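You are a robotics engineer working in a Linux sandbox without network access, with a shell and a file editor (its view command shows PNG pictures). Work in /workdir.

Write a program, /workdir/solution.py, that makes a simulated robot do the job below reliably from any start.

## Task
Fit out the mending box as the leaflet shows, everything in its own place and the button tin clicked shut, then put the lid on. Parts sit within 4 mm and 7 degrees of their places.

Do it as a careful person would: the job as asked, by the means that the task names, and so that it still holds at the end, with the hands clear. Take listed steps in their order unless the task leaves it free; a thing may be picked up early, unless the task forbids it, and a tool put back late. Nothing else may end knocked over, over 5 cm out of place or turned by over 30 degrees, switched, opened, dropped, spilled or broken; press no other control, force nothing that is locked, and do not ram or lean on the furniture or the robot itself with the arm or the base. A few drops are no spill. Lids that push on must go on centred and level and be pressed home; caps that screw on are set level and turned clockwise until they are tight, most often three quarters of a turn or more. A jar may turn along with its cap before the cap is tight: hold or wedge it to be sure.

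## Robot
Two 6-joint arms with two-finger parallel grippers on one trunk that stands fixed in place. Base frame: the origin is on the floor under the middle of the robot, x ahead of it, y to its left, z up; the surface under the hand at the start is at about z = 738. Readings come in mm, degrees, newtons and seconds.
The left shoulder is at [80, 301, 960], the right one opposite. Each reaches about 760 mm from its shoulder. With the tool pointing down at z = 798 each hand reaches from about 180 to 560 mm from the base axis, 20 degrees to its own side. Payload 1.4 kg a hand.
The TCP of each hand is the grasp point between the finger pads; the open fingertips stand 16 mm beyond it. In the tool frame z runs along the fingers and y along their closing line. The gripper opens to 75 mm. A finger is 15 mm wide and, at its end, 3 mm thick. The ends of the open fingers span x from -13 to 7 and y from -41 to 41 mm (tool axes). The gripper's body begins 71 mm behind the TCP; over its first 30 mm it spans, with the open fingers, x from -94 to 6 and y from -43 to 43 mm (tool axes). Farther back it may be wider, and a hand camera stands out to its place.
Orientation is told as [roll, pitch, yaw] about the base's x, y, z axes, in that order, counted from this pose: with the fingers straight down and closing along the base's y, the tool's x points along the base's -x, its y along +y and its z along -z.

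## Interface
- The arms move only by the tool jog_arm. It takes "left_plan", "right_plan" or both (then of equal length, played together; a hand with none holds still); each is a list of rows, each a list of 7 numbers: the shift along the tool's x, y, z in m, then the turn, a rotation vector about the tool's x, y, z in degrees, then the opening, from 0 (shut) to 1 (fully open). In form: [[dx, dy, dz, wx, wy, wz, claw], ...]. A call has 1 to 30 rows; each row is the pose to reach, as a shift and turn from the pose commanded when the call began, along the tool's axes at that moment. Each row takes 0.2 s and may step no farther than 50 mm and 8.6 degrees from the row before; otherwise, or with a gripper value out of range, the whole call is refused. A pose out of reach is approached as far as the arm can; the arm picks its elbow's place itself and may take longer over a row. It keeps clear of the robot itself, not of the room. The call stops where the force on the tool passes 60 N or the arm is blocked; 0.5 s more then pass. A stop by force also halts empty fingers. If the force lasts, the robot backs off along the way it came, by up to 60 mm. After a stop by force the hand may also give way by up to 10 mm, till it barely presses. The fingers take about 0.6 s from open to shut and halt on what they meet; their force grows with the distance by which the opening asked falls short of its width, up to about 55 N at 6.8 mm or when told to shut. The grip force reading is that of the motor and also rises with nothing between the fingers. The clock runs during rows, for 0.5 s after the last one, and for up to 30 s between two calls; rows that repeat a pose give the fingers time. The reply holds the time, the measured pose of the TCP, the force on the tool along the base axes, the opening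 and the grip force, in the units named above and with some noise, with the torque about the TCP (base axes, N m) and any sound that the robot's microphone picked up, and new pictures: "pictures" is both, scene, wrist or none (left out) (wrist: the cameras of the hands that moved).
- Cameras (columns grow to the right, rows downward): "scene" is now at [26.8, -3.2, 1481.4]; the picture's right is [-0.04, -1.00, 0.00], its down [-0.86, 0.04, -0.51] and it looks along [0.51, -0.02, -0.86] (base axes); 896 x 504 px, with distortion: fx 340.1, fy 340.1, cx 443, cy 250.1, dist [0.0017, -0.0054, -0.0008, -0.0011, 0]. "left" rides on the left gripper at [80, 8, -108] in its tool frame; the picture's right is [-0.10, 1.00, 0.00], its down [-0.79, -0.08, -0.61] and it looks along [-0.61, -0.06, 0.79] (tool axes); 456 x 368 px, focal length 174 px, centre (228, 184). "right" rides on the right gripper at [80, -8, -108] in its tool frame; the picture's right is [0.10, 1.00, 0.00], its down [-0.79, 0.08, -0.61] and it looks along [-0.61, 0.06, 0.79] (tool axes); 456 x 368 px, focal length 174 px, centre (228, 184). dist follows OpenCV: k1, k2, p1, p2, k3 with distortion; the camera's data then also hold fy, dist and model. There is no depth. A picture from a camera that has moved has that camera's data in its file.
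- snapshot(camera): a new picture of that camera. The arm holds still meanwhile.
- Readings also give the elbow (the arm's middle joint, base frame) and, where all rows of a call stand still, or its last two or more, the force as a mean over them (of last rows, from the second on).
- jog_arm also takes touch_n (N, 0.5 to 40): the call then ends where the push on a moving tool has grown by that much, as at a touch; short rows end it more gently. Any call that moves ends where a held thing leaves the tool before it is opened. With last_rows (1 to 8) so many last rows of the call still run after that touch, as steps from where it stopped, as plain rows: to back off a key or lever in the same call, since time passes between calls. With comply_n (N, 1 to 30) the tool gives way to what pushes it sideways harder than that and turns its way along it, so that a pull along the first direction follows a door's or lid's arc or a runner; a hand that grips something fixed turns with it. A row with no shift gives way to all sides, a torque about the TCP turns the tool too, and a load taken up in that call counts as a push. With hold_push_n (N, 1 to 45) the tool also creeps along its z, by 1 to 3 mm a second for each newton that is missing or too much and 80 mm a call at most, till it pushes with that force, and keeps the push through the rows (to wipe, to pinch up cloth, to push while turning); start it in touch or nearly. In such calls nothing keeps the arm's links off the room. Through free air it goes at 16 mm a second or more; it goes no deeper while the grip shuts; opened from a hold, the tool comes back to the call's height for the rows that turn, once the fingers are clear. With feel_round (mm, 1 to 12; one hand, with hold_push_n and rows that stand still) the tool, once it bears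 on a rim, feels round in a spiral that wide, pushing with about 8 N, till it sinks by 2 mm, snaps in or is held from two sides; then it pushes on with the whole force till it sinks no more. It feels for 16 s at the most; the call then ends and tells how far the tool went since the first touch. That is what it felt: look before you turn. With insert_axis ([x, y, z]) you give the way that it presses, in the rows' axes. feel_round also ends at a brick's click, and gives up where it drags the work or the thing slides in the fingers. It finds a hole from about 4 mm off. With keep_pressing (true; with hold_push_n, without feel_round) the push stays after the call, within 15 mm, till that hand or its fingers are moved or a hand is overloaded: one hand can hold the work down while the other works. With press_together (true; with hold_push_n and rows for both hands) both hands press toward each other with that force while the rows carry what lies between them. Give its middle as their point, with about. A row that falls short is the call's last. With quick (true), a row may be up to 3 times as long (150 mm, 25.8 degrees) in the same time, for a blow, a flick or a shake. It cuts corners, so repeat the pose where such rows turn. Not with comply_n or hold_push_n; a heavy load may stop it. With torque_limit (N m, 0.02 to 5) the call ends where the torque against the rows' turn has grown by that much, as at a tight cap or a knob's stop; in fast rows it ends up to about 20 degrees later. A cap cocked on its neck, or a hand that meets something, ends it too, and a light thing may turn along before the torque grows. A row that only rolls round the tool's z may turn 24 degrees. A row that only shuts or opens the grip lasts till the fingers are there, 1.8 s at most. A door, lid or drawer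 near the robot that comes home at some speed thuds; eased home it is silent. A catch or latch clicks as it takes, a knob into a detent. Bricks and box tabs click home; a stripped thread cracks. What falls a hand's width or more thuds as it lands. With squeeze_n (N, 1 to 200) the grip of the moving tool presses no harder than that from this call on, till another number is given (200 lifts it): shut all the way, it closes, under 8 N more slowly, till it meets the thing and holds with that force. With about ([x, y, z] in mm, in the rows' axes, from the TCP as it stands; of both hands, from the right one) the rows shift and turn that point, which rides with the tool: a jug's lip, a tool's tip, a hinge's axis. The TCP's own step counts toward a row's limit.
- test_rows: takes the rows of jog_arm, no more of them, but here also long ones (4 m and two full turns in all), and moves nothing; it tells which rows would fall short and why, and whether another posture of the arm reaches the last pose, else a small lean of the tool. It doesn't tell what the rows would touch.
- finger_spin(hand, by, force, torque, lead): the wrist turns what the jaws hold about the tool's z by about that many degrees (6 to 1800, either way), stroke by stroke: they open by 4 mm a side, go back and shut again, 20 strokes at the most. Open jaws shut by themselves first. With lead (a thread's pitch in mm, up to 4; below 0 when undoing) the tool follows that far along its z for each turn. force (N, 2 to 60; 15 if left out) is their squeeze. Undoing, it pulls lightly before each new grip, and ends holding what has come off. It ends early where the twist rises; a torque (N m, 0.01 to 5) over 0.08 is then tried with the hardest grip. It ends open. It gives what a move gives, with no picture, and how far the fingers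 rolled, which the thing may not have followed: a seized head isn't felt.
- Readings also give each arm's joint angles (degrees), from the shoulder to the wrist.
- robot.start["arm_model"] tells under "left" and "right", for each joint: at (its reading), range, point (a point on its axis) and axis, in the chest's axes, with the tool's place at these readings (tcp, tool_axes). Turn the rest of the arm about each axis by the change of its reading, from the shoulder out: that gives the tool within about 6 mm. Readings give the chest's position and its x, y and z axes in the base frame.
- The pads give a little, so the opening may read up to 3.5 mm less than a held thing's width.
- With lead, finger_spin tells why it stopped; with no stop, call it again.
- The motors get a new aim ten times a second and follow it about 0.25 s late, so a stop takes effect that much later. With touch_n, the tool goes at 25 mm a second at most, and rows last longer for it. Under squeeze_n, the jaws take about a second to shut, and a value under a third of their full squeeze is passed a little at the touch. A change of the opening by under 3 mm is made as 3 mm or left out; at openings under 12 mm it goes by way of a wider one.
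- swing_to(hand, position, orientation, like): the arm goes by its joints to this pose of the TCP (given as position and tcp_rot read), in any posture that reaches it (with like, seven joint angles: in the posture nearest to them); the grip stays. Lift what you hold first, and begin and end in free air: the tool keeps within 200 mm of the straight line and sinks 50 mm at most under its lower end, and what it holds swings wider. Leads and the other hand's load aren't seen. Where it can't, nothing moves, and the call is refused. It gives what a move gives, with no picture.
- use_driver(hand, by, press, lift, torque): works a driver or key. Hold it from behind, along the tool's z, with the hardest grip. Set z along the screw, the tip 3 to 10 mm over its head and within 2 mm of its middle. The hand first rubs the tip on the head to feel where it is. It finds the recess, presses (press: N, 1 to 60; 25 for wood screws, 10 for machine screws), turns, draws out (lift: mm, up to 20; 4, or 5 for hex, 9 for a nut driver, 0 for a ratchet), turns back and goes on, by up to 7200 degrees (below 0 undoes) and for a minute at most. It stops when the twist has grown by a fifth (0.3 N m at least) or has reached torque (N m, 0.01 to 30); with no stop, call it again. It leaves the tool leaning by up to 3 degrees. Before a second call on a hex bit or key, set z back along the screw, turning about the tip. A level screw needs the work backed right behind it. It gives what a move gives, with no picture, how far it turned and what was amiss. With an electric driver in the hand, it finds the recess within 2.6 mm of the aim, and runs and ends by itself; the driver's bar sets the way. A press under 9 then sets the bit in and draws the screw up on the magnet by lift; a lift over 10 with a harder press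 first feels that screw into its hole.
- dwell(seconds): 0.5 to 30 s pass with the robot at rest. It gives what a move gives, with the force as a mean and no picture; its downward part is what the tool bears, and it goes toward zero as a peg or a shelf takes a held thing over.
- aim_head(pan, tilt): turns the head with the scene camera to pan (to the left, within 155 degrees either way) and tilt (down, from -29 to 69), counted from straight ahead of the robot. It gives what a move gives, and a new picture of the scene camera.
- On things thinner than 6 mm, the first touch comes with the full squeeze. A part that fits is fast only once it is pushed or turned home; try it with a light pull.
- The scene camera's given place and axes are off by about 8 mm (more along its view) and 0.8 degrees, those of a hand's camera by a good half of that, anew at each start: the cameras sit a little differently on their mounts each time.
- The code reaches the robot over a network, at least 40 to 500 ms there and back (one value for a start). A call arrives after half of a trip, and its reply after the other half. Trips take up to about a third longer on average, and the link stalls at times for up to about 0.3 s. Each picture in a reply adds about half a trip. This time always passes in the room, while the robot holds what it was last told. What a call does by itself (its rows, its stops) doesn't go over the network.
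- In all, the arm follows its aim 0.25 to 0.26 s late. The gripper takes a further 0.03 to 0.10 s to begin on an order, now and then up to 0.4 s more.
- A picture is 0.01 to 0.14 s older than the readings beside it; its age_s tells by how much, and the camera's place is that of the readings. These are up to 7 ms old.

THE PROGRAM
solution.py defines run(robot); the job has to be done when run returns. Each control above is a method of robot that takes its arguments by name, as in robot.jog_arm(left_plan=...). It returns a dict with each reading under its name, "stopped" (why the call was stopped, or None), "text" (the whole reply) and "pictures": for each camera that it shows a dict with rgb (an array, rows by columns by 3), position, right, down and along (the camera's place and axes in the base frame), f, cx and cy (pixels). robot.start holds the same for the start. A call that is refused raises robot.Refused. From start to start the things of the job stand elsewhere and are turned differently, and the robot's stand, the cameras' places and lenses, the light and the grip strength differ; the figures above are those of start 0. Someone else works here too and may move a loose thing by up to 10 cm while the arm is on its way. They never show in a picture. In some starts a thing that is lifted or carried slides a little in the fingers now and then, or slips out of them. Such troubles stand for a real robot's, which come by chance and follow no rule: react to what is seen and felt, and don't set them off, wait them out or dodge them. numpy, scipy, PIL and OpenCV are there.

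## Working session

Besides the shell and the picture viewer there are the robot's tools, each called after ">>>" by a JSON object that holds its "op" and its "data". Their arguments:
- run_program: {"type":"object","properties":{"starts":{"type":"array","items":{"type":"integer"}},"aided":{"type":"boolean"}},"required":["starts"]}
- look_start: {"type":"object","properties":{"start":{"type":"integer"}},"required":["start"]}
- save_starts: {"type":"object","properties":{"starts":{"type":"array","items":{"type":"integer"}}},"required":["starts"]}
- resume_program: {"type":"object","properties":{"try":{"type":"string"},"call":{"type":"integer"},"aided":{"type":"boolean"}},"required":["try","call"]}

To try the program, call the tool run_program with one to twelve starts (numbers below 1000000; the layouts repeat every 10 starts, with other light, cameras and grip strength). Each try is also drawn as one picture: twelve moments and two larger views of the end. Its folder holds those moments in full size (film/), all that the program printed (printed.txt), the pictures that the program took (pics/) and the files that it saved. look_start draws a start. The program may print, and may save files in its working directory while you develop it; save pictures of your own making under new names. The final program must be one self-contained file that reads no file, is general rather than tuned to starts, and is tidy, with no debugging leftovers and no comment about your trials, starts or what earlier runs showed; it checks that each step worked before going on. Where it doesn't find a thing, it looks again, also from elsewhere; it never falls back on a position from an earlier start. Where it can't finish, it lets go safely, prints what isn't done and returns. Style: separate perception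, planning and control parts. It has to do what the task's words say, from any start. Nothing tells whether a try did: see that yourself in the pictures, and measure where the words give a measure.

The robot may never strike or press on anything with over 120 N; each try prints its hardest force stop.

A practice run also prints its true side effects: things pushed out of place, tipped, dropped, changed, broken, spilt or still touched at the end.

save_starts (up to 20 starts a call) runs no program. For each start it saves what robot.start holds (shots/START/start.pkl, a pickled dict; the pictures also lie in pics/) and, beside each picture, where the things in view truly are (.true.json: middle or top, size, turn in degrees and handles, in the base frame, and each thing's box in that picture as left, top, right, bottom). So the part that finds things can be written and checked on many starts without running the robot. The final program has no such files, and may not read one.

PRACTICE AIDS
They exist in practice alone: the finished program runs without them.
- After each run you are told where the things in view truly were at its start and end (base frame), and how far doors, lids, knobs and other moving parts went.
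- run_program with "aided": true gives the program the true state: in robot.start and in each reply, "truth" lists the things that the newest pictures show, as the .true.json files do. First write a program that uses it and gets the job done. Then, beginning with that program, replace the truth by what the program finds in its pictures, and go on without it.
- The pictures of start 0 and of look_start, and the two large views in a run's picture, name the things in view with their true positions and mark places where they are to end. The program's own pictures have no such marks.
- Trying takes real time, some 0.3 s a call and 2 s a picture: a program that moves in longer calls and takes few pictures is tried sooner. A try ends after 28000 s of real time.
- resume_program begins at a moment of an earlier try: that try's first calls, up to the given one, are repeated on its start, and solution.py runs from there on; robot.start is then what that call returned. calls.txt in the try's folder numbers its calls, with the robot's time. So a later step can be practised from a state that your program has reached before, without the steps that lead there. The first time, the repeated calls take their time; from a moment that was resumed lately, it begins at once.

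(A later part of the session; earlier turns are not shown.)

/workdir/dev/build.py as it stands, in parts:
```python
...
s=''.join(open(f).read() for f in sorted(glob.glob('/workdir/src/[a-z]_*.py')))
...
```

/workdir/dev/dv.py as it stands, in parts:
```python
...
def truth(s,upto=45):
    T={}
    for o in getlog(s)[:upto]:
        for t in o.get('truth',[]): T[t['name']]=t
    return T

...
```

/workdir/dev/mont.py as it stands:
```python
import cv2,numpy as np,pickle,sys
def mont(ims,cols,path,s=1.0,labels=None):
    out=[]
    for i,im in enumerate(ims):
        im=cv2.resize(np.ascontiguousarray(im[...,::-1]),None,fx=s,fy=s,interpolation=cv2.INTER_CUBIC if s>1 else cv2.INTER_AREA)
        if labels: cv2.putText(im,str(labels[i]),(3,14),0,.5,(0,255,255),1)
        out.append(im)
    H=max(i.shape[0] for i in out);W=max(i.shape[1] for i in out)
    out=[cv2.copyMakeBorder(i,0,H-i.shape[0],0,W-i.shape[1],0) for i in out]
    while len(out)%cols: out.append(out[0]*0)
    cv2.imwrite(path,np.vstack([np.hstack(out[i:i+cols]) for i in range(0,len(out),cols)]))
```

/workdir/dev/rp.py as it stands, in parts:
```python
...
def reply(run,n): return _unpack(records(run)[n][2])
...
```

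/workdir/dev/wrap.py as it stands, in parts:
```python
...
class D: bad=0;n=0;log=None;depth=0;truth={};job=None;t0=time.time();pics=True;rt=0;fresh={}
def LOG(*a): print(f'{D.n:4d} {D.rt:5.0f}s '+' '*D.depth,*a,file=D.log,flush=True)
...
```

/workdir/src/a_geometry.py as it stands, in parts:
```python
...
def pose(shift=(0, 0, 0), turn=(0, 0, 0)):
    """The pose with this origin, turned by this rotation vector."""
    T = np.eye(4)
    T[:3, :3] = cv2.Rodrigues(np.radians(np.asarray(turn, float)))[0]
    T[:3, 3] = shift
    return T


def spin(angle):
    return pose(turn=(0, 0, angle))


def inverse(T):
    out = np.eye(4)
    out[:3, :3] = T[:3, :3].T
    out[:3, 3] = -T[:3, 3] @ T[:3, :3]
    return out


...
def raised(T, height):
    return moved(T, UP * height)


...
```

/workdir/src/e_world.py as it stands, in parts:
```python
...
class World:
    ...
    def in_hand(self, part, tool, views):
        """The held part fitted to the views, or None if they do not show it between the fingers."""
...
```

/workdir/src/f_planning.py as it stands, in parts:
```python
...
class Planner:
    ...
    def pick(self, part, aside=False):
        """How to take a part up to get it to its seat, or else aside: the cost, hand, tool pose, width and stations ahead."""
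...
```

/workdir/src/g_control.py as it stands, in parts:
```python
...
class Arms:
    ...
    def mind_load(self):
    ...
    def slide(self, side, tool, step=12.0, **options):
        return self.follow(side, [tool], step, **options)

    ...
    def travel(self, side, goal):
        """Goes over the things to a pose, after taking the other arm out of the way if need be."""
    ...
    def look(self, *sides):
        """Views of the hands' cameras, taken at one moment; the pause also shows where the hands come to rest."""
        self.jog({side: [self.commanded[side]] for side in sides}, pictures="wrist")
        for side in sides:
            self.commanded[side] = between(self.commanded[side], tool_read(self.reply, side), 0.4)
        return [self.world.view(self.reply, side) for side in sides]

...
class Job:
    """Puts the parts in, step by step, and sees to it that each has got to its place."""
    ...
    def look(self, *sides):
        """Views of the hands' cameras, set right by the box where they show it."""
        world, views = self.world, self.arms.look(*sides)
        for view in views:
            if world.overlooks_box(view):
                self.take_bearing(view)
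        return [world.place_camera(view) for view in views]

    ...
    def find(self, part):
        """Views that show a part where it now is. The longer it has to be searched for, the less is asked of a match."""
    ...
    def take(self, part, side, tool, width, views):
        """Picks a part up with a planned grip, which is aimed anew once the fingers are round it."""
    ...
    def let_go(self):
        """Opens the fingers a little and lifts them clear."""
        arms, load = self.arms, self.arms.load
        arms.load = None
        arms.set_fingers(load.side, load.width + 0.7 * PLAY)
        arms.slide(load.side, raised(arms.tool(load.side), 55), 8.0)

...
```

```bash
cd /workdir && cat dev/build.py && cat dev/lg.sh && ls dev runs && cat dev/ed.py
```

```text
"build.py final | build.py [stop=NAME] [resume=runs/x/ckN.pkl]"
import sys,glob,os
s=''.join(open(f).read() for f in sorted(glob.glob('/workdir/src/[a-z]_*.py')))
a=dict(x.split('=',1) for x in sys.argv[1:] if '=' in x)
if 'final' not in sys.argv:
    s=s.replace('import copy\n',"import os;os.environ['OMP_NUM_THREADS']=os.environ['OPENBLAS_NUM_THREADS']='1';import copy\n",1)
    s+=f"\nMAXT={a.get('maxt',5000)};MAXBAD={a.get('bad',4)};STOP_AT={a.get('stop')!r};RESUME={a.get('resume') and os.path.abspath(a['resume'])!r}\n"+open('/workdir/dev/wrap.py').read().replace("exec(open('/workdir/dev/hooks.py').read())",open('/workdir/dev/hooks.py').read())
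    if 'extra' in a: s+='\n'+open(a['extra']).read()
compile(s,'solution.py','exec');open('/workdir/solution.py','w').write(s);print(len(s.split('\n')),'lines')
#!/bin/bash
# lg.sh run from to [j] : compact log
awk -v a=${2:-0} -v b=${3:-99999} '($1+0>=a && $1+0<=b)' /workdir/runs/$1*/log.txt | grep -vE "${4:+^$}${4:- \. (jog|aim)|viewpoint|> (advance|find|hover|take|bring|insert|check|recover)|register .* surprise [12]?[0-9]\.}" | sed -E 's/ +/ /g; s/\[ /\[/g; s/ \]/\]/g; s/\. / /g; s/\.\]/]/g; s/ \[[0-4]\.[0-9]s\]//; s/^ ?([0-9]+) [0-9]+s/\1/; s/ scale [0-9.]+//; s/(width [0-9]+)\.[0-9]+/\1/' | sed -E "s/own-only \[[^]]*\]//" | grep -vE "${X:-^$}" | cut -c1-${W:-200}
dev:
arm.pkl
armfit.py
armfit2.py
armfit3.py
ba0.py
box.pkl
boxfit.py
build.py
cal1.pkl
cal1.py
cal2.py
cal3.py
cal4.pkl
cal4.py
cal5.py
cal6.py
det1.py
det1_0.pkl
det1_1.pkl
det1_2.pkl
det1_3.pkl
det1_4.pkl
det1_5.pkl
det1_6.pkl
det1_7.pkl
det1_8.pkl
det1_9.pkl
det2.py
det3.py
det4.py
det4s.py
dv.py
ed.py
ex1.py
ex2.py
ex3.py
ex5.py
ex6.py
fit2.pkl
fit2.py
fit3.py
fit4.py
hand1.pkl
hand1.py
hand2.py
hand3.py
hand4.py
hand5.py
hooks.py
kin0.py
lg.sh
mont.py
ovm.py
paint.pkl
paint.py
paint2.py
par.json
rp.py
shapes.py
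stat.py
t1.py
w0.pkl
w1.pkl
w2.pkl
w3.pkl
w4.pkl
w5.pkl
w6.pkl
w7.pkl
w8.pkl
w9.pkl
wrap.py

runs:
002_start3
003_start3
004_start0
004_start1
004_start2
004_start3
004_start4
004_start5
004_start6
004_start7
004_start8
004_start9
005_start5
007_start3
008_start3
009_start3
010_start3
011_start3
012_start3
013_start3
014_start3
015_start3
016_start3
017_start3
def sub(p,*pairs):
    p='/workdir/src/'+p if '/' not in p else p
    s=open(p).read()
    for a,b in zip(pairs[::2],pairs[1::2]):
        assert s.count(a)==1,(p,a,s.count(a));s=s.replace(a,b)
    open(p,'w').write(s)
def cut(p,a,b,new):
    "replace from a up to (not incl.) b"
    p='/workdir/src/'+p if '/' not in p else p
    s=open(p).read();assert s.count(a)==1,(a,s.count(a));i=s.index(a);j=s.index(b,i+1) if b else len(s)
    open(p,'w').write(s[:i]+new+s[j:])
```

```bash
cd /workdir && cat src/d_calibration.py; grep -n "^def \|^class \|    def " src/a_geometry.py src/c_vision.py src/c_vision2.py
```

```text
def tool_read(reply, side):
    T = pose(reply[side + "_position"])
    T[:3, :3] = Rotation.from_euler("xyz", reply[side + "_tcp_rot"], degrees=True).as_matrix() * [-1, 1, -1]
    return T


class Calibration:
    """A Kalman filter for the errors of arms and cameras, with the box as its measuring mark."""

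    ARM_SPREADS = {
        "base": (2.5, 2.5, 3.0, 0.3, 0.3, 0.01),
        "joints": (0.6, 0.4, 0.4, 2.2, 1.8, 2.2),
        "sag": (0.3, 0.15, 0.08),
        "play": (0.08, 0.05, 0.04, 0.06, 0.04, 0.08),
        "tool": (0.8, 0.5, 1.3, 0.3, 0.3, 0.3),
    }
    USUAL_SAG = np.array([0.4, 0.1, 0.22])
    LAG = np.array([0.10, 0.06, 0.02, 0.03, 0.03, 0.05])
    TRUE_POSTURE = np.array([0.0, 35.0, 70.0, 75.0, 0.0, 0.0])

    def __init__(self, start):
        spreads = {"box": (200, 200, 15, 30), "scale": (0.05,), "scene": (5, 5, 9, 0.6, 0.6, 0.6)}
        spreads.update({(side, key): spread for side in SIDES for key, spread in self.ARM_SPREADS.items()})
        ends = np.cumsum([len(spread) for spread in spreads.values()])
        self.slots = {key: np.arange(end - len(spreads[key]), end) for key, end in zip(spreads, ends)}
        self.state, self.covariance = np.zeros(ends[-1]), np.diag(np.concatenate(list(spreads.values())) ** 2)
        self.state[self.slots["scale"]] = 1.0
        self.joints = {side: joints_for(side, tool_read(start, side)) for side in SIDES}
        self.sense = {side: np.zeros(6) for side in SIDES}
        self.mounts = {side: inverse(tool_read(start, side)) @ View(start["pictures"][side]).told for side in SIDES}

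    def __getitem__(self, key):
        return self.state[self.slots[key]]

    @property
    def box_pose(self):
        return pose(self["box"][:3], UP * self["box"][3])

    @property
    def scale(self):
        return self["scale"][0]

    def joint_errors(self, side, joints):
        """By how much the joints truly stand beyond their readings."""
        levers = np.subtract(*(np.sin(np.radians(np.cumsum(q[1:4]))) for q in (joints, self.TRUE_POSTURE)))
        loads = np.cumsum((levers * [0.55, 0.35, 0.1])[::-1])[::-1] / [1.0, 0.45, 0.1]
        sag = np.r_[0, (self.USUAL_SAG + self[side, "sag"]) * loads, 0, 0]
        return self[side, "joints"] + self[side, "play"] + sag - self.LAG * self.sense[side]

    def base_error(self, side):
        """The arm's misplacement as a whole; straight ahead the joints' errors hardly shift the TCP."""
        read, true = (joint_frames(side, self.TRUE_POSTURE + error)[-1][:3, 3] for error in (0, self[side, "joints"]))
        return moved(np.eye(4), self[side, "base"][:3] + read - true, self[side, "base"][3:], read)

    def true_tool(self, side, read):
        joints = joints_for(side, read)
        bent = joint_frames(side, joints + self.joint_errors(side, joints))[-1] @ inverse(joint_frames(side, joints)[-1])
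        return self.base_error(side) @ bent @ read @ pose(*self[side, "tool"].reshape(2, 3))

    def reading_for(self, side, tool):
        """The reading at which the tool truly has this pose."""
        read = tool
        for _ in range(4):
            read = moved(read, *difference(tool, self.true_tool(side, read)).reshape(2, 3))
        return read

    def room(self, side, tools):
        """How far tool poses lie within the arm's range: in degrees of a joint, or in mm of its stretch."""
        joints = joints_for(side, inverse(self.base_error(side)) @ tools) - self[side, "joints"]
        rooms = np.minimum(joints - JOINT_LIMITS[0], JOINT_LIMITS[1] - joints)
        rooms[..., 2] = np.minimum(rooms[..., 2], 515.6 - 516.2 * np.cos(np.radians(joints[..., 2] - 13.8) / 2))
        return rooms.min(-1)

    def camera_pose(self, view):
        if view.camera == "scene":
            return view.told @ pose(*self["scene"].reshape(2, 3))
        return self.true_tool(view.camera, tool_read(view.reply, view.camera)) @ self.mounts[view.camera]

    def travelled(self, side, read):
        """Follows the arm: each joint lags against its last turn, and its other play is forgotten as it turns."""
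        turns = joints_for(side, read) - self.joints[side]
        self.joints[side] = self.joints[side] + turns
        self.sense[side] = np.clip(self.sense[side] + turns / 0.12, -1, 1)
        slots = self.slots[side, "play"]
        kept = np.exp(-np.abs(turns).max() / 25) * (0.8 + 0.2 * np.exp(-np.abs(turns) / 0.3))
        self.state[slots] *= kept
        self.covariance[slots] *= kept[:, None]
        self.covariance[:, slots] *= kept
        self.covariance[slots, slots] += (1 - kept ** 2) * np.square(self.ARM_SPREADS["play"])

    def arm_may_be_off(self, side):
        slots = self.slots[side, "play"]
        self.covariance[slots, slots] += 8 * np.square(self.ARM_SPREADS["play"])

    def box_may_have_moved(self, distance):
        slots = self.slots["box"]
        self.covariance[slots, slots] += np.square([distance, distance, 0, distance / 2.5])

    def fix_frame(self):
        """From now on the box's present pose and size count as true, so that things found stay where they are."""
        slots = np.r_[self.slots["box"], self.slots["scale"]]
        tied = self.covariance[slots]
        self.covariance = self.covariance - tied.T @ np.linalg.solve(tied[:, slots] * (1 + 1e-6), tied)

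    def mount_camera(self, side, views):
        """Finds how a camera sits on its hand from the open fingers, which stay sharp in the mean of its views."""
        view, given = copy.copy(views[0]), self.mounts[side]
        view.rgb = np.mean([v.rgb for v in views], 0)
        sight = view, Body("fingers", finger_solids(FULL_OPENING), np.eye(4)), [Body("palm", palm_solids(FULL_OPENING), np.eye(4))]

        def arrange(x):
            view.T = moved(given, x[:3] * 3, x[3:] * 0.3)

        search(arrange, grid(*[(3, 0.33)] * 3, *[(0, 1)] * 3), sight)
        given = view.T
        fit(arrange, 6, lambda: [sight], (6, 4, 2))
        self.mounts[side] = view.T

    def learn(self, view, box, noise, limit=np.inf):
        """Takes in a view that was fitted to the box, unless it is more surprising than the limit.

        noise is the covariance of the camera's fitted pose. Returns the surprise, which is about 6 as a rule.
        """
        seen = inverse(box.T) @ view.T

        def misfit(state):
            self.state = state
            scaled = seen.copy()
            scaled[:3, 3] *= self.scale / box.scale
            return difference(self.box_pose @ scaled, self.camera_pose(view))

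        before = state = self.state.copy()
        for _ in range(2):
            base = misfit(state)
            J = np.array([misfit(state + 1e-4 * e) - base for e in np.eye(len(state))]).T / 1e-4
            news = J @ (state - before) - base
            weight = np.linalg.inv(J @ self.covariance @ J.T + noise)
            gain = self.covariance @ J.T @ weight
            state = before + gain @ news
        self.state, surprise = before, news @ weight @ news
        if surprise < limit:
            self.state, self.covariance = state, self.covariance - gain @ J @ self.covariance
            self.covariance = (self.covariance + self.covariance.T) / 2
        return surprise
src/a_geometry.py:25:def unit(v):
src/a_geometry.py:30:def length(v):
src/a_geometry.py:34:def pose(shift=(0, 0, 0), turn=(0, 0, 0)):
src/a_geometry.py:42:def spin(angle):
src/a_geometry.py:46:def inverse(T):
src/a_geometry.py:53:def carry(T, points):
src/a_geometry.py:57:def carry_all(poses, points):
src/a_geometry.py:62:def moved(T, shift=(0, 0, 0), turn=(0, 0, 0), about=None):
src/a_geometry.py:70:def raised(T, height):
src/a_geometry.py:74:def difference(A, B):
src/a_geometry.py:80:def between(A, B, share):
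src/a_geometry.py:85:def heading(v):
src/a_geometry.py:89:def angle_between(a, b):
src/a_geometry.py:93:def ring(count):
src/a_geometry.py:98:class Hull:
src/a_geometry.py:101:    def __init__(self, corners, paint):
src/a_geometry.py:117:    def edges(self, eye):
src/a_geometry.py:120:    def hit(self, eye, rays):
src/a_geometry.py:129:    def distance(self, points):
src/a_geometry.py:133:def block(xs, ys, zs, paint):
src/a_geometry.py:137:class Round:
src/a_geometry.py:140:    def __init__(self, zs, radii, paint, bore=0.0, at=(0, 0)):
src/a_geometry.py:151:    def radius(self, z):
src/a_geometry.py:154:    def edges(self, eye):
src/a_geometry.py:169:    def hit(self, eye, rays):
src/a_geometry.py:192:    def distance(self, points):
src/a_geometry.py:201:class Dome:
src/a_geometry.py:204:    def __init__(self, low, z, radius, height, paint):
src/a_geometry.py:210:    def edges(self, eye):
src/a_geometry.py:219:    def hit(self, eye, rays):
src/a_geometry.py:227:    def distance(self, points):
src/a_geometry.py:233:class Body:
src/a_geometry.py:236:    def __init__(self, name, solids, T=None, scale=1.0, paint=None):
src/a_geometry.py:243:    def at(self, T):
src/a_geometry.py:249:    def centre(self):
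src/a_geometry.py:253:    def foot(self):
src/a_geometry.py:256:    def samples(self):
src/a_geometry.py:260:    def outward(self, points):
src/a_geometry.py:263:    def inward(self, points):
src/a_geometry.py:266:    def edges(self, eye):
src/a_geometry.py:271:    def distance(self, points, limit):
src/a_geometry.py:284:def within(points, low, high):
src/a_geometry.py:291:def rays_toward(thing, eye, rays):
src/a_geometry.py:298:def shade(paint, normals, rays):
src/a_geometry.py:307:def trace(bodies, eye, rays):
src/a_geometry.py:326:def unhidden(points, eye, bodies, slack):
src/a_geometry.py:331:def clearance(points, bodies, limit):
src/c_vision.py:7:class View:
src/c_vision.py:10:    def __init__(self, picture, camera=None, reply=None):
src/c_vision.py:28:    def eye(self):
src/c_vision.py:31:    def project(self, points):
src/c_vision.py:35:    def rays(self, pixels):
src/c_vision.py:39:    def on_level(self, pixels, z):
src/c_vision.py:43:    def shows(self, pixels, margin=0):
src/c_vision.py:46:    def sees(self, points, bodies, slack):
src/c_vision.py:50:    def sample(self, pixels, image=None):
src/c_vision.py:56:class Outline:
src/c_vision.py:61:    def __init__(self, view, body, others):
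src/c_vision.py:83:    def __len__(self):
src/c_vision.py:86:    def match(self, span):
src/c_vision.py:108:    def offsets(self):
src/c_vision.py:112:    def best(self, near, spread):
src/c_vision.py:121:    def confirmed(self):
src/c_vision.py:128:def agreement(outlines, doubt):
src/c_vision.py:133:def fit(arrange, count, sights, spans=(5, 2), extra=None):
src/c_vision.py:147:        def readings(values):
src/c_vision.py:172:def search(arrange, trials, sight):
src/c_vision.py:198:def grid(*ranges):
src/c_vision2.py:8:def chroma(rgb):
src/c_vision2.py:14:def tint(rgb):
src/c_vision2.py:21:def unlike(gap):
src/c_vision2.py:25:def unlike_paint(seen, expected):
src/c_vision2.py:32:def pixel_grid(width, height):
src/c_vision2.py:36:def blurred(image, sigma):
src/c_vision2.py:40:def commonest(hues, usual):
src/c_vision2.py:47:def room_within(area):
src/c_vision2.py:52:def grown(area, distance):
src/c_vision2.py:56:def pieces(area, gap=0):
src/c_vision2.py:62:def corners_of(cells):
src/c_vision2.py:68:def rectangle_round(points, angle):
src/c_vision2.py:74:def covered(outlines):
src/c_vision2.py:82:def round_about(places, radius):
src/c_vision2.py:86:def footprints(bodies):
src/c_vision2.py:90:class Spotter:
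src/c_vision2.py:93:    def __init__(self, view, backdrop, level, top):
src/c_vision2.py:128:    def mapped(self, image, level):
src/c_vision2.py:132:    def places(self, body, level, others, area, count):
src/c_vision2.py:155:class Patch:
src/c_vision2.py:158:    def __init__(self, spotter, thing, place, others, leeway):
src/c_vision2.py:176:    def gain(self, key, colour):
src/c_vision2.py:183:    def centred(self, T, point):
src/c_vision2.py:188:    def match(self, T):
```

```bash
cd /workdir && cp -r src /tmp/src_bak4 && cat dev/wrap.py dev/hooks.py && cat dev/rp.py
```

```text
# ---------------- DEV WRAPPER ----------------
import os,sys,time,pickle,traceback,io
np.set_printoptions(suppress=True,linewidth=220,precision=1)
cv2.setNumThreads(1)
_G=globals()
class _P(pickle.Pickler):
    def persistent_id(s,o):
        if isinstance(o,type) and _G.get(o.__name__) is o and o.__module__==Body.__module__: return o.__name__
        if o is PLATFORM: return 'PLATFORM'
class _U(pickle.Unpickler):
    def persistent_load(s,n): return _G[n]
class D: bad=0;n=0;log=None;depth=0;truth={};job=None;t0=time.time();pics=True;rt=0;fresh={}
def LOG(*a): print(f'{D.n:4d} {D.rt:5.0f}s '+' '*D.depth,*a,file=D.log,flush=True)
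def _tn(n): return {'box lid':'mending box lid','box':'mending box'}.get(n,n.replace(' reel',' thread reel').rstrip(' 12'))
def _st(p):
    if p is None or p.T is None: return 'None'
    L=D.truth.get(_tn(p.name),[]);s=f'{p.centre.round(1)} tilt {angle_between(p.T[:3,2],UP):.0f} cert {p.certainty:.2f}'
    if L: s+=f" terr {min((p.centre-t['centre'] for t in L),key=length).round(1)}"+('' if D.fresh[_tn(p.name)]==D.n else '(old)')
    return s
def _pack(o):
    o=dict(o);o['pictures']={c:{**p,'rgb':cv2.imencode('.png',np.asarray(p['rgb']),[cv2.IMWRITE_PNG_COMPRESSION,1])[1]} for c,p in (o.get('pictures') or {}).items()};return o
def _unpack(o):
    o=dict(o);o['pictures']={c:{**p,'rgb':cv2.imdecode(p['rgb'],1)} for c,p in o['pictures'].items()};return o
def _seen(name,kw,o):
    D.n+=1;D.rt=o['t'];T={}
    for t in o.get('truth') or []: T.setdefault(t['name'],[]).append(t);D.fresh[t['name']]=D.n
    D.truth.update(T)
    sides=[c for c in SIDES if c+'_plan' in kw];c=sides[-1] if sides else 'left'
    extra=[l for l in o['text'].split('\n') if not l.startswith(('t:','left_','right_','chest','head','left joints allow','right joints allow','pictures','truth')) and 'pics/' not in l]
    LOG('.',name[:3],''.join(x[0] for x in sides),len(kw.get(c+'_plan',[])),{k:(np.round(v,2).tolist() if isinstance(v,list) else v) for k,v in kw.items() if '_plan' not in k} or '',o[c+'_position'],'F',o[c+'_contact_force'],'w',o[c+'_grip_width'],' | '.join(extra).replace('the force on the tool changed by as much as was asked; the commanded pose now lies on the row\'s line, as far along as the tool got','touch')[:400])
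class Rec:
    def __init__(s,r): s.r,s.start,s.Refused,s.f=r,r.start,r.Refused,open('rec.pkl','wb');pickle.dump((D.n,'start',{},_pack(r.start)),s.f)
    def __getattr__(s,name):
        def call(**kw):
            if os.path.exists('/workdir/STOP') or time.time()-D.t0>MAXT: raise KeyboardInterrupt
            o=getattr(s.r,name)(**kw);_seen(name,kw,o);pickle.dump((D.n,name,kw,_pack(o)),s.f);s.f.flush();return o
        return call
def _ov(tag,body,views,world):
    if not D.pics or body is None or body.T is None or not views: return
    ims=[]
    for v in views[-3:]:
        c=v.project(body.centre).clip(0,v.size);r=float(np.clip(1.5*body.reach*v.f/length(body.centre-v.eye),30,190));s=150/r
        M=np.array([[s,0,150-c[0]*s],[0,s,150-c[1]*s]]);im=cv2.warpAffine(np.clip(v.rgb*1.15,0,255).astype(np.uint8),M,(300,300),flags=cv2.INTER_CUBIC)
        w=body.outward(body.edges(v.eye)[0]);w=w[v.sees(w,[body]+world.fixed()+world.known(body)+v.hands,.3)]
        for p in v.project(w): cv2.circle(im,tuple(np.int32((M@[*p,1])*16).tolist()),10,(0,255,255),-1,cv2.LINE_AA,4)
        ims.append(im)
    im=np.hstack(ims)[...,::-1].copy();cv2.putText(im,f'{D.n} {tag} {body.name}',(3,14),0,.5,(0,255,255),1)
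    os.makedirs('ov',exist_ok=True);cv2.imwrite(f"ov/{D.n:04d}_{tag}_{body.name.replace(' ','_')}.jpg",im)
def _hook(cls,name,after=None,before=None):
    f=getattr(cls,name)
    def g(s,*a,**k):
        if before: before(s,*a,**k)
        t=time.process_time();D.depth+=1
        try: r=f(s,*a,**k)
        except Mishap as e:
            if not hasattr(e,'told'): e.told=1;LOG('MISHAP',name,e);D.bad+=1
            raise
        finally: D.depth-=1
        m=after and after(s,r,*a,**k)
        if m: LOG(name,m,f'[{time.process_time()-t:.1f}s]')
        return r
    setattr(cls,name,g)
def _tl(T): return 'None' if T is None else f'{T[:3,3].round()} tilt {angle_between(T[:3,2],-UP):.0f}'
def _ck(s,part):
    r=s.arms.robot;s.arms.robot=None
    if D.pics:
        with open(f'ck{D.n}.pkl','wb') as f: _P(f).dump((D.n,s,D.truth,D.fresh))
    s.arms.robot=r;LOG('ATTEMPT',part.name,part.failures,f'real {time.time()-D.t0:.0f} cpu {time.process_time():.0f}')
    if os.path.exists('/workdir/STOP') or os.path.exists('STOP') or part.name==STOP_AT or D.bad>=MAXBAD: raise KeyboardInterrupt
exec(open('/workdir/dev/hooks.py').read())
_run=run
def _load(path,robot):
    D.n,job,D.truth,D.fresh=_U(open(path,'rb')).load();job.arms.robot=robot;return job
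def run(robot):
    D.log=open('log.txt','w');init=Job.__init__
    def keep(s,r):
        if RESUME: s.__dict__.update(_load(RESUME,r).__dict__);s.arms.reply=r.start;Job.get_bearings=lambda s:None;refresh(s)
        else: init(s,r)
        D.job=s
    Job.__init__=keep
    try: _run(Rec(robot))
    except KeyboardInterrupt: print('stopped')
    except Exception: traceback.print_exc(file=D.log);print(traceback.format_exc()[-500:])
    LOG('END',[p.name for p in D.job.world.parts if not p.seated],f'real {time.time()-D.t0:.0f} cpu {time.process_time():.0f}')
def refresh(job):
    "take new models into a checkpoint"
    for p,q in zip(job.world.parts,sum(leaflet_steps(job.world.box.scale),[])):
        p.__dict__.update({k:v for k,v in q.__dict__.items() if k not in('T','certainty','seated','failures','last_seen','letdowns') or not hasattr(p,k)})
    job.planner.grips={}
def _sh(p):
    L=D.truth.get(_tn(p.name));e=min(length(p.centre-t['centre']) for t in L) if L and p.T is not None else 0
    return ''.join(x[:3].capitalize() for x in p.name.replace('needle ','').split())+f':{p.certainty*100:.0f}'+f'!{e:.0f}'*(e>7)
_hook(World,'register',lambda s,r,v,*a:f'{v.camera} agr {v.agreement:.2f} surprise {v.surprise:.1f} box {s.calibration["box"]} scale {s.box.scale:.3f}')
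_hook(World,'review',lambda s,r,p,V:_ov('review',p,V,s) or f'{p.name} {r} {_st(p)}')
_hook(World,'search_for',lambda s,r,P,V:' '.join(_sh(p) for p in P))
_hook(World,'notch_side',lambda s,r,p,V:f'{r:.2f}')
_hook(World,'survey',lambda s,r,V:str([(b.name,b.centre.round().tolist()) for b in s.fixed()+s.known()]))
_hook(World,'in_hand',lambda s,r,p,T,V:_ov('held',r or p,V,s) or (f'{p.name} agr {r.agreement:.2f} moved(tool) {(difference(r.T,p.T).reshape(2,3)@T[:3,:3]).ravel()} off seat {difference(p.likest(r.T,s.seat(p)),s.seat(p))} own-only {difference(s.fitted(p,p.T,V[-1:],HELD,T[:3,:3]).T,r.T) if len(V)>1 else 0} {_st(r).split("terr")[-1]}' if r else 'NONE'))
_hook(World,'check_seat',lambda s,r,p,V:_ov('seat',p,V,s) or f'{p.name} {r} '+('None' if p.T is None else f'off {difference(p.likest(p.T,s.seat(p)),s.seat(p))} {_st(p)}'))
_hook(World,'seen_through',lambda s,r,b,V:f'{r:.2f} agr {b.agreement:.2f}')
_hook(Planner,'pick',lambda s,r,p,*a:f'{p.name} cost {r[0]:.1f} {r[1]} {_tl(r[2])} width {r[3]} stations {len(r[4])}')
_hook(Planner,'put',lambda s,r,p,*a:f'cost {r[0]:.1f} {_tl(r[2])} '+(f'onward {r[1].onward:.1f} tilt {angle_between(r[1].T[:3,2],UP):.0f}' if r[1] else ''))
_hook(Planner,'hindrance',lambda s,r,p:r and r.name)
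_hook(Planner,'viewpoint',lambda s,r,side,*a:f'{side} cost {r[0]:.1f} {_tl(r[1])}')
_hook(Planner,'path',lambda s,r,side,*a:r[1]<=18 and f'{side} room {r[1]:.0f}')
_hook(Arms,'lower',lambda s,r,*a:f'{r:.1f}')
for _n in('hover','take','bring','insert','set_down','press_home','check','find','recover','advance','inspect'): _hook(Job,_n,before=lambda s,*a,_n=_n:LOG('>',_n))
_hook(Job,'attempt',before=_ck)
"exec this: replay helpers.  job=replay('006_start5',ck=None,until=N)"
exec(open('/workdir/dev/dv.py').read())
STOP_AT=RESUME=None;MAXBAD=99
exec(compile(open('/workdir/dev/wrap.py').read(),'/workdir/dev/wrap.py','exec'))
D.pics=False;D.log=sys.stdout
def rdir(run): return sorted(glob.glob(f'/workdir/runs/{run}*'),key=len)[0]
@functools.lru_cache(2)
def records(run):
    R={};f=open(rdir(run)+'/rec.pkl','rb')
    try:
        while True: r=pickle.load(f);R[r[0]]=r[1:]
    except Exception: return R
def reply(run,n): return _unpack(records(run)[n][2])
class End(BaseException): pass
class Replay:
    Refused=ValueError
    def __init__(s,run,until): s.run,s.until,s.start=run,until,reply(run,0)
    def __getattr__(s,name):
        def call(**kw):
            if D.n>=s.until or D.n+1 not in records(s.run): raise End
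            n0,k0,o=records(s.run)[D.n+1]
            if n0!=name or set(k0)!=set(kw): LOG('DIVERGED',n0,list(k0),name,list(kw));raise End
            o=_unpack(o);_seen(name,kw,o);return o
        return call
def ckpt(run,n):
    c=max(k for k in (int(os.path.basename(f)[2:-4]) for f in glob.glob(rdir(run)+'/ck*.pkl')) if k<=n)
    job=_load(f'{rdir(run)}/ck{c}.pkl',Replay(run,n));refresh(job);return job
def replay(run,until,fresh=False):
    try:
        if fresh: D.n=0;job=Job(Replay(run,until));job.get_bearings()
        else: job=ckpt(run,until-1)
        job.fit_out()
    except End: pass
    return job
def forward(job,run,upto):
    "advance the calibration through recorded calls without replaying decisions; returns {n:[views]}"
    V={};w=job.world
    for n in range(D.n+1,upto+1):
        o=reply(run,n);D.n=n;job.arms.reply=o
        for t in o.get('truth') or []: D.truth[t['name']]=[u for u in o['truth'] if u['name']==t['name']];D.fresh[t['name']]=n
        for c in SIDES: w.calibration.travelled(c,tool_read(o,c))
        for c in o['pictures']:
            v=w.view(o,c);V.setdefault(n,[]).append(v)
            if c!='scene' and w.overlooks_box(v): w.register(v)
    return V
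```

```bash
cd /workdir && X="path|register" W=220 dev/lg.sh 017 625 665 j
```

```text
625  jog lr 1 {'pictures': 'wrist'} [339.0, -252.7, 895.3] F [0.1, -1.1, 0.1] w 74.9 
625 > check
625 seen_through 0.02 agr 0.56
625 check_seat tape measure True off [1 0.3 0.4 2.4 -2.4 -0.2] [325.9 -51.5 777.4] tilt 91 cert 0.53 terr [-36.1 -395.5 3.4](old)
625 ATTEMPT box lid 0 real 551 cpu 16
625 > advance
625 > inspect
625 viewpoint left cost 5.3 [433 -22 863] tilt 33
625 viewpoint right cost 5.5 [465 15 879] tilt 32
626  jog l 9 [428.9, -23.9, 867.3] F [2.4, -1.4, 0.3] w 74.6 
627  jog l 1 {'pictures': 'wrist'} [428.9, -23.8, 866.9] F [1.5, -0.9, 0.5] w 74.6 
627 viewpoint left cost 5.9 [437 36 848] tilt 3
627 viewpoint right cost 6.1 [360 -19 885] tilt 42
628  jog l 24 [424.8, 21.0, 853.4] F [-0.6, 0.4, -0.1] w 74.6 
629  jog l 6 [434.8, 31.1, 851.4] F [2.6, -1.0, -1.0] w 74.6 
630  jog l 1 {'pictures': 'wrist'} [434.2, 31.3, 850.6] F [0.1, -0.5, 0.1] w 74.6 
630 > check
630 seen_through 0.23 agr 0.90
630 check_seat long divider True off [0.3 0.3 1.2 0.4 -1.1 0.3] [429.2 8.5 773.9] tilt 1 cert 0.34 terr [2.2 0.5 -0.1]
630 > check
630 seen_through 0.06 agr 0.90
630 check_seat short divider 1 True off [-0.6 1 -0.3 0.9 -0.5 -0] [424.2 58.7 772.5] tilt 1 cert 0.41 terr [1.2 1.7 -1.5]
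630 > check
630 seen_through 0.11 agr 0.94
630 check_seat short divider 2 True off [-0.4 0.9 -0.3 0.9 -0.4 0.2] [394.7 -27.5 772.4] tilt 1 cert 0.32 terr [1.7 1.5 -1.6]
630 > check
630 seen_through 0.00 agr 0.76
630 check_seat white reel True off [1.3 1.1 0.7 1.7 -1.4 -0] [498.3 104.1 778.5] tilt 2 cert -0.13 terr [3.3 2.1 -0.5]
630 > check
630 seen_through 0.05 agr 0.79
630 check_seat yellow reel True off [-0.1 0 -0.2 0.5 -0.2 0] [483.5 63.3 777.7] tilt 1 cert 0.06 terr [2.5 1.3 -1.3]
630 > check
630 seen_through 0.04 agr 0.54
630 check_seat red reel True off [-2 -0.3 0 -0.5 2.4 -0] [466.9 17.5 777.8] tilt 2 cert -0.02 terr [0.9 0.5 -1.2]
630 > check
630 seen_through 0.05 agr 0.64
630 check_seat green reel True off [0.2 0.4 0.1 -0.2 0.3 -0] [454.2 -22.2 777.9] tilt 0 cert -0.10 terr [3.2 0.8 -1.1]
630 > check
630 seen_through 0.03 agr 0.80
630 check_seat blue reel True off [0.5 -0.5 0.4 -0.8 -0.4 -0] [438.4 -68.8 778.3] tilt 1 cert -0.18 terr [2.4 1.2 -0.7]
630 > check
630 seen_through 0.14 agr 0.77
630 check_seat black reel True off [0.2 -1 0.1 -0.7 -0.3 -0] [424.1 -109.5 777.9] tilt 1 cert 0.05 terr [3.1 0.5 -1.1]
630 > check
630 seen_through 0.09 agr 0.62
630 check_seat green needle case True off [0.8 0.3 0.6 0.6 -1.2 -0] [414 35.1 784] tilt 1 cert -0.17 terr [3 1.1 -1]
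630 > check
630 seen_through 0.03 agr 0.66
630 check_seat purple needle case True off [-0.3 0.7 0.3 0.8 0.2 0] [400.4 -2.9 783.7] tilt 1 cert -0.15 terr [2.4 1.1 -1.3]
630 > check
630 seen_through 0.36 agr 0.58
630 check_seat gold thimble True off [0.2 -0.5 -0.5 -0.9 -0.9 -0] [443.6 120.9 791.3] tilt 1 cert -0.24 terr [3.6 0.9 -2.7]
630 > check
630 seen_through 0.38 agr 0.49
630 check_seat silver thimble False off [0.2 0.6 0.9 0.1 1.5 -0] [430.8 83.5 792.7] tilt 1 cert -0.35 terr [2.8 0.5 -1.3]
630 viewpoint left cost 4.5 [420 96 865] tilt 51
630 viewpoint right cost 4.5 [451 107 890] tilt 51
631  jog l 14 [293.6, 110.2, 979.6] F [1.4, -0.3, 0.4] w 74.6 
632  jog l 10 [339.5, 275.1, 976.1] F [0.5, 0.2, -0.5] w 74.6 
633  jog r 22 [444.0, 115.4, 895.8] F [2.8, 1.2, -0.1] w 74.9 
634  jog r 1 {'pictures': 'wrist'} [443.0, 114.5, 893.6] F [2.4, 0.0, -0.2] w 74.9 
634 seen_through 0.29 agr 0.65
634 check_seat silver thimble True off [0 0.5 1 -1.5 -0.4 -0] [430.5 83.8 792.8] tilt 2 cert -0.35 terr [2.5 0.8 -1.2]
634 > check
634 seen_through 0.02 agr 0.51
634 check_seat pin cushion True off [-0.3 0.7 3.3 0.1 0.3 -0] [390.1 119.2 781.9] tilt 0 cert 0.13 terr [2.1 1.2 0.9]
634 > check
634 seen_through 0.06 agr 0.65
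634 check_seat tin lid True off [0.5 -0.5 3.4 -2.1 0.3 0] [360.9 32 796.7] tilt 2 cert 0.57
634 > check
634 seen_through 0.02 agr 0.70
634 check_seat darning mushroom True off [0.8 0.6 2.2 -1 0.3 0] [370.8 -66.3 785.5] tilt 1 cert 0.52 terr [-79.2 -431.3 4.5](old)
634 > check
634 seen_through 0.05 agr 0.61
634 check_seat tape measure True off [0.2 0.5 0.3 1.4 -0.1 0] [325 -51.4 777.3] tilt 90 cert 0.53 terr [-37 -395.4 3.3](old)
634 > find
634 viewpoint right cost 2.0 [335 -338 852] tilt 38
635  jog r 23 [327.3, -339.5, 849.4] F [-0.1, -1.1, -0.6] w 74.9 
636  jog r 1 {'pictures': 'wrist'} [326.8, -339.2, 849.2] F [0.9, -0.4, 1.3] w 74.9 
636 review box lid True [317.7 -344.6 779.5] tilt 0 cert 0.30 terr [2.7 2.4 -1.5]
636 > hover
636 pick box lid cost 0.9 right [317 -344 809] tilt 7 width 13 stations 1
637  jog r 24 [307.1, -348.9, 852.6] F [1.5, -1.1, -0.4] w 32.8 
638  jog r 4 [314.3, -346.5, 854.0] F [1.3, -0.4, 0.2] w 32.8 
639  jog r 1 {'pictures': 'wrist'} [314.3, -346.5, 854.0] F [1.5, 0.5, -0.3] w 32.8 
639 review box lid True [319.1 -347.8 778.6] tilt 0 cert 0.32 terr [4.1 -0.8 -2.4]
639 > take
640  jog r 1 [315.7, -350.0, 847.0] F [-0.8, -0.1, -0.9] w 32.8 
641  jog r 8 {'touch_n': 5} [315.1, -350.3, 809.2] F [0.0, -0.3, 0.0] w 32.8 
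641 lower 0.4
642  jog r 1 {'pictures': 'wrist'} [315.1, -350.3, 809.2] F [0.2, -0.5, 0.7] w 32.8 
642 review box lid True [318.3 -348.4 778.7] tilt 0 cert 0.29 terr [3.3 -1.4 -2.3]
643  jog r 1 {'touch_n': 5} [314.9, -350.9, 808.9] F [0.3, 0.4, -0.4] w 32.8 
643 lower -0.0
644  jog r 1 {'squeeze_n': 55} [314.9, -351.4, 808.9] F [0.0, -0.1, 0.4] w 14.0 
645  jog r 9 [317.3, -350.8, 888.2] F [-0.5, -0.1, -11.2] w 14.0 
645 > bring
645 put cost 0.5 [411 15 849] tilt 7 onward 0.0 tilt 0
646  jog r 24 [418.0, -8.2, 901.4] F [2.4, 2.3, -7.9] w 14.0 
647  jog r 2 [403.1, 19.0, 888.8] F [-2.3, -3.3, -9.2] w 14.0 
647 viewpoint left cost 7.4 [313 196 951] tilt 61
648  jog l 24 [310.2, 195.9, 956.2] F [-0.2, -0.1, 1.5] w 74.6 
649  jog lr 1 {'pictures': 'wrist'} [403.7, 19.3, 889.6] F [-1.2, -1.9, -9.3] w 14.0 
649 in_hand box lid agr 0.72 moved(tool) [-10.8 -0.3 3.4 -0.3 -14.1 0.2] off seat [0.9 5 32.3 12.2 -3.7 -0.4]  [3.1 0.2 -1.4]
649 put cost inf None
649 put cost inf None
649 MISHAP bring it cannot be put down as it is held
649 > recover
650  jog r 4 [405.0, 20.0, 929.4] F [-2.6, -1.8, -9.7] w 14.0 
650 > bring
650 put cost inf None
650 MISHAP bring it cannot be put down as it is held
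651  jog r 1 [407.1, 21.6, 929.3] F [-1.2, -1.8, -8.8] w 14.0 
651 > bring
651 put cost inf None
651 MISHAP bring it cannot be put down as it is held
652  jog r 18 {'touch_n': 3} [406.6, 22.0, 920.5] F [2.5, 2.2, -9.1] w 14.0 stopped in row 2 (right hand): touch
653  jog r 16 {'touch_n': 3} [405.5, 20.9, 892.3] F [-1.3, -1.2, -8.8] w 14.0 stopped in row 7 (right hand): touch
654  jog r 10 {'touch_n': 3} [404.5, 19.6, 887.1] F [0.5, 0.7, -7.4] w 14.0 stopped in row 2 (right hand): touch
655  jog r 9 {'touch_n': 3} [405.3, 21.0, 884.3] F [-0.9, 1.5, -5.6] w 14.0 stopped in row 2 (right hand): touch
656  jog r 8 {'touch_n': 3} [407.0, 24.0, 877.1] F [-0.5, -1.8, -8.7] w 14.0 stopped in row 3 (right hand): touch
657  jog r 7 {'touch_n': 3} [405.2, 21.0, 871.6] F [0.3, 1.7, -6.5] w 14.0 stopped in row 2 (right hand): touch
658  jog r 6 {'touch_n': 3} [405.3, 20.8, 861.8] F [-1.2, -0.7, -7.6] w 14.0 stopped in row 4 (right hand): touch
659  jog r 4 {'touch_n': 3} [404.5, 20.8, 860.0] F [-1.9, -2.6, -2.6] w 14.0 stopped in row 2 (right hand): touch
660  jog r 4 {'touch_n': 3} [404.5, 20.6, 859.8] F [2.8, 2.7, 3.6] w 14.0 stopped in row 2 (right hand): touch
660 lower 14.9
661  jog r 1 {'squeeze_n': 200} [405.4, 20.9, 859.6] F [-0.8, -1.6, 0.5] w 22.0 
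662  jog r 7 [405.6, 20.2, 914.2] F [-2.0, -0.8, -0.3] w 22.0 
662 ATTEMPT box lid 1.0 real 693 cpu 28
662 END ['box lid'] real 693 cpu 28
```

```bash
cd /workdir && cat > dev/ex7.py <<'E'
def _fit_out(s):
    w,a=s.world,s.arms;part=w.parts[-1]
    def tell(tag,side):
        V=s.look(side);a.mind_load()
        b=w.in_hand(part,a.tool(side),V)
        if b: part.T,a.load.grip=b.T,inverse(b.T)@a.tool(side)
        t=D.truth['mending box lid'][0]
        LOG('TELL',tag,'slope along tool x',round(np.degrees(np.arcsin(part.T[2,0]))*np.sign(part.T[:3,0]@a.tool(side)[:3,0]),1),'grip',a.load.grip[:3,3],'tq',a.reply[side+'_torque'],{k:v for k,v in t.items() if k in('size','turn','centre')})
    for off,depth in ((0,3),(4,3),(8,3),(0,10),(3,10)):
        views=s.find(part)
        cost,side,tool,width,st=s.planner.pick(part)
        T=part.T@pose((0,0,53*part.scale))
        tool=max((T@spin(k)@pose(turn=(0,180,0))@pose((off,0,-depth)) for k in (0,180)),key=lambda U:U[:3,0]@tool[:3,0])
        a.opening[side]=35;a.travel(side,raised(tool,45))
        s.take(part,side,tool,width,views)
        LOG('TELL',off,depth,a.load.grip[:3,3],a.load.grip[:3,0])
        tell('lifted',side)
        a.robot.dwell(seconds=8);tell('later',side)
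        up=a.tool(side)
        for ang in (8,-8,0):
            a.slide(side,up@pose(turn=(0,ang,0)));tell(f'turned {ang}',side)
        a.slide(side,tool,4.0);s.let_go()
    raise KeyboardInterrupt
Job.fit_out=_fit_out
E
python dev/build.py resume=runs/007_start3/ck47.pkl extra=dev/ex7.py
```

```text
2458 lines
```

>>> {"op": "resume_program", "data": {"try": "007_start3", "call": 47, "aided": true}}

```text
start 3: the program ran to its end; ended at 199 s after 16 calls; force stops 0; side effects: none; picture: runs/018_start3/film.png
truly, at the start (base frame, mm): mending box middle [407.0, 14.0, 772.0], turned -109.0 degrees; long divider middle [347.0, -236.0, 770.0], turned -16.0 degrees; short divider middle [319.0, -171.0, 770.0], turned -16.0 degrees; short divider middle [398.0, -222.0, 770.0], turned -16.0 degrees; mending box lid middle [315.0, -347.0, 781.0], turned -16.0 degrees; white thread reel middle [489.0, 215.0, 775.0], turned -105.0 degrees; yellow thread reel middle [439.0, 221.0, 775.0], turned -150.0 degrees; red thread reel middle [688.0, 293.0, 769.0], turned 36.0 degrees; green thread reel middle [524.0, 346.0, 775.0], turned -105.0 degrees; blue thread reel middle [591.0, 238.0, 775.0], turned 166.0 degrees; black thread reel middle [788.0, 337.0, 769.0], turned 4.0 degrees; gold thimble middle [382.0, 233.0, 758.0], turned 164.0 degrees; silver thimble middle [428.0, 469.0, 760.0], turned 7.0 degrees; green needle case middle [427.0, 325.0, 781.0], turned 15.0 degrees; purple needle case middle [490.0, 456.0, 781.0], turned -76.0 degrees; pin cushion middle [541.0, 411.0, 776.0], turned -105.0 degrees
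truly, at the end (base frame, mm): mending box middle [407.0, 14.0, 772.0], turned -109.0 degrees; long divider middle [347.0, -236.0, 770.0], turned -16.0 degrees; short divider middle [319.0, -171.0, 770.0], turned -16.0 degrees; short divider middle [398.0, -222.0, 770.0], turned -16.0 degrees; mending box lid middle [315.0, -347.0, 781.0], turned -16.0 degrees; white thread reel middle [489.0, 215.0, 775.0], turned -105.0 degrees; yellow thread reel middle [439.0, 221.0, 775.0], turned -150.0 degrees; red thread reel middle [688.0, 293.0, 769.0], turned 36.0 degrees; green thread reel middle [524.0, 346.0, 775.0], turned -105.0 degrees; blue thread reel middle [591.0, 238.0, 775.0], turned 166.0 degrees; black thread reel middle [788.0, 337.0, 769.0], turned 4.0 degrees; gold thimble middle [382.0, 233.0, 758.0], turned 164.0 degrees; silver thimble middle [428.0, 469.0, 760.0], turned 7.0 degrees; green needle case middle [427.0, 325.0, 781.0], turned 15.0 degrees; purple needle case middle [490.0, 456.0, 781.0], turned -76.0 degrees; pin cushion middle [541.0, 411.0, 776.0], turned -105.0 degrees
Not done: the mending box is not fitted out (the fingers did not close on it as they should).
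Not done: the long divider is not in its place (its turn did not come).
Not done: the short divider 1 is not in its place (its turn did not come).
Not done: the short divider 2 is not in its place (its turn did not come).
Not done: the white reel is not in its place (its turn did not come).
Not done: the yellow reel is not in its place (its turn did not come).
Not done: the red reel is not in its place (its turn did not come).
Not done: the green reel is not in its place (its turn did not come).
Not done: the blue reel is not in its place (its turn did not come).
Not done: the black reel is not in its place (its turn did not come).
Not done: the green needle case is not in its place (its turn did not come).
Not done: the purple needle case is not in its place (its turn did not come).
Not done: the gold thimble is not in its place (its turn did not come).
Not done: the silver thimble is not in its place (its turn did not come).
Not done: the button tin is not in its place (its turn did not come).
Not done: the pin cushion is not in its place (its turn did not come).
Not done: the tin lid is not in its place (its turn did not come).
Not done: the darning mushroom is not in its place (its turn did not come).
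Not done: the tape measure is not in its place (its turn did not come).
Not done: the box lid is not in its place (its turn did not come).
```

```bash
cd /workdir && X="path|register" W=220 dev/lg.sh 018 0 665 j; ls runs/007_start3/ck*; grep -n "dwell\|def " /workdir/dev/dv.py
```

```text
47 > find
47 viewpoint right cost 1.4 [306 -306 854] tilt 31
48  jog r 9 [302.2, -310.0, 854.2] F [0.3, 0.8, 0.1] w 75.0 
49  jog r 1 {'pictures': 'wrist'} [302.1, -310.0, 854.3] F [0.4, 0.6, 0.5] w 75.0 
49 review box lid True [318.2 -344.1 778.4] tilt 0 cert 0.21 terr [3.2 2.9 -2.6]
49 viewpoint right cost 2.3 [365 -342 860] tilt 35
50  jog r 24 [339.6, -340.0, 855.5] F [0.7, 0.3, 0.0] w 75.0 
51  jog r 5 [361.2, -344.4, 866.1] F [-0.3, -0.3, 0.3] w 75.0 
52  jog r 1 {'pictures': 'wrist'} [361.3, -344.4, 866.1] F [0.1, 0.2, -0.1] w 75.0 
52 review box lid True [319.2 -345.2 778.9] tilt 0 cert 0.24 terr [4.2 1.8 -2.1]
52 review long divider True [349.2 -234.1 768.2] tilt 0 cert 0.44 terr [2.2 1.9 -1.8]
52 review short divider 1 True [320.9 -168.8 768.4] tilt 0 cert 0.41 terr [1.9 2.2 -1.6]
52 review short divider 2 True [399.5 -219.8 768.3] tilt 0 cert 0.25 terr [1.5 2.2 -1.7]
52 pick box lid cost 0.6 right [319 -345 803] tilt 7 width 13 stations 1
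53  jog r 11 [316.9, -350.4, 849.0] F [-0.9, 0.6, 0.2] w 35.0 
53 > take
54  jog r 1 [316.8, -350.7, 841.4] F [0.0, 0.7, 0.3] w 35.0 
55  jog r 8 {'touch_n': 5} [316.8, -349.8, 803.7] F [-0.9, -0.7, 0.8] w 35.0 
55 lower 0.3
56  jog r 1 {'pictures': 'wrist'} [316.7, -349.8, 803.7] F [-0.2, 0.1, 0.7] w 35.0 
56 review box lid True [319.4 -345.8 778.5] tilt 0 cert 0.22 terr [4.4 1.2 -2.5]
57  jog r 1 {'touch_n': 5} [316.5, -350.4, 802.8] F [-0.1, 0.3, 0.8] w 35.0 
57 lower -0.2
58  jog r 1 {'squeeze_n': 55} [316.5, -350.7, 802.9] F [-0.7, 1.0, 0.4] w 19.9 
59  jog r 1 {'squeeze_n': 200} [316.5, -350.5, 802.9] F [-0.2, 0.8, -0.5] w 30.9 
59 MISHAP take the fingers did not close on it as they should
59 > recover
60  jog l 21 [286.4, 150.0, 974.6] F [0.1, 0.3, 0.0] w 75.0 
61  jog l 18 [293.3, 443.2, 972.8] F [0.8, -0.4, 1.2] w 75.0 
62  jog r 7 [324.8, -351.8, 974.9] F [0.9, 0.5, 0.8] w 30.9 
63  jog r 6 [290.9, -441.9, 976.3] F [-0.4, -0.5, -0.2] w 30.9 
63 END ['long divider', 'short divider 1', 'short divider 2', 'white reel', 'yellow reel', 'red reel', 'green reel', 'blue reel', 'black reel', 'green needle case', 'purple needle case', 'gold thimble', 'silver thimble',
runs/007_start3/ck109.pkl
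runs/007_start3/ck123.pkl
runs/007_start3/ck137.pkl
runs/007_start3/ck151.pkl
runs/007_start3/ck166.pkl
runs/007_start3/ck181.pkl
runs/007_start3/ck196.pkl
runs/007_start3/ck211.pkl
runs/007_start3/ck225.pkl
runs/007_start3/ck240.pkl
runs/007_start3/ck255.pkl
runs/007_start3/ck270.pkl
runs/007_start3/ck285.pkl
runs/007_start3/ck300.pkl
runs/007_start3/ck315.pkl
runs/007_start3/ck330.pkl
runs/007_start3/ck345.pkl
runs/007_start3/ck359.pkl
runs/007_start3/ck373.pkl
runs/007_start3/ck47.pkl
runs/007_start3/ck82.pkl
runs/007_start3/ck97.pkl
7:def render(view,bodies,s=1):
11:def overlay(view,bodies,s=3,box=None,others=(),gain=1.0,col=(0,255,255)):
21:def around(view,P,r):
23:def tcp(o,side):
26:def getlog(s):
29:def getview(s,i):
34:def patch(view,P,size=80,n=240,gain=1.15):
40:def truth(s,upto=45):
46:def oldworld(s):
49:    def V(i):
52:def tname(n): return {'box lid':'mending box lid','box':'mending box'}.get(n,n.replace(' reel',' thread reel').rstrip(' 12'))
53:def terr(p,L):
56:def short(n): return ''.join(x[:3].capitalize() for x in n.replace('needle ','').split())
```

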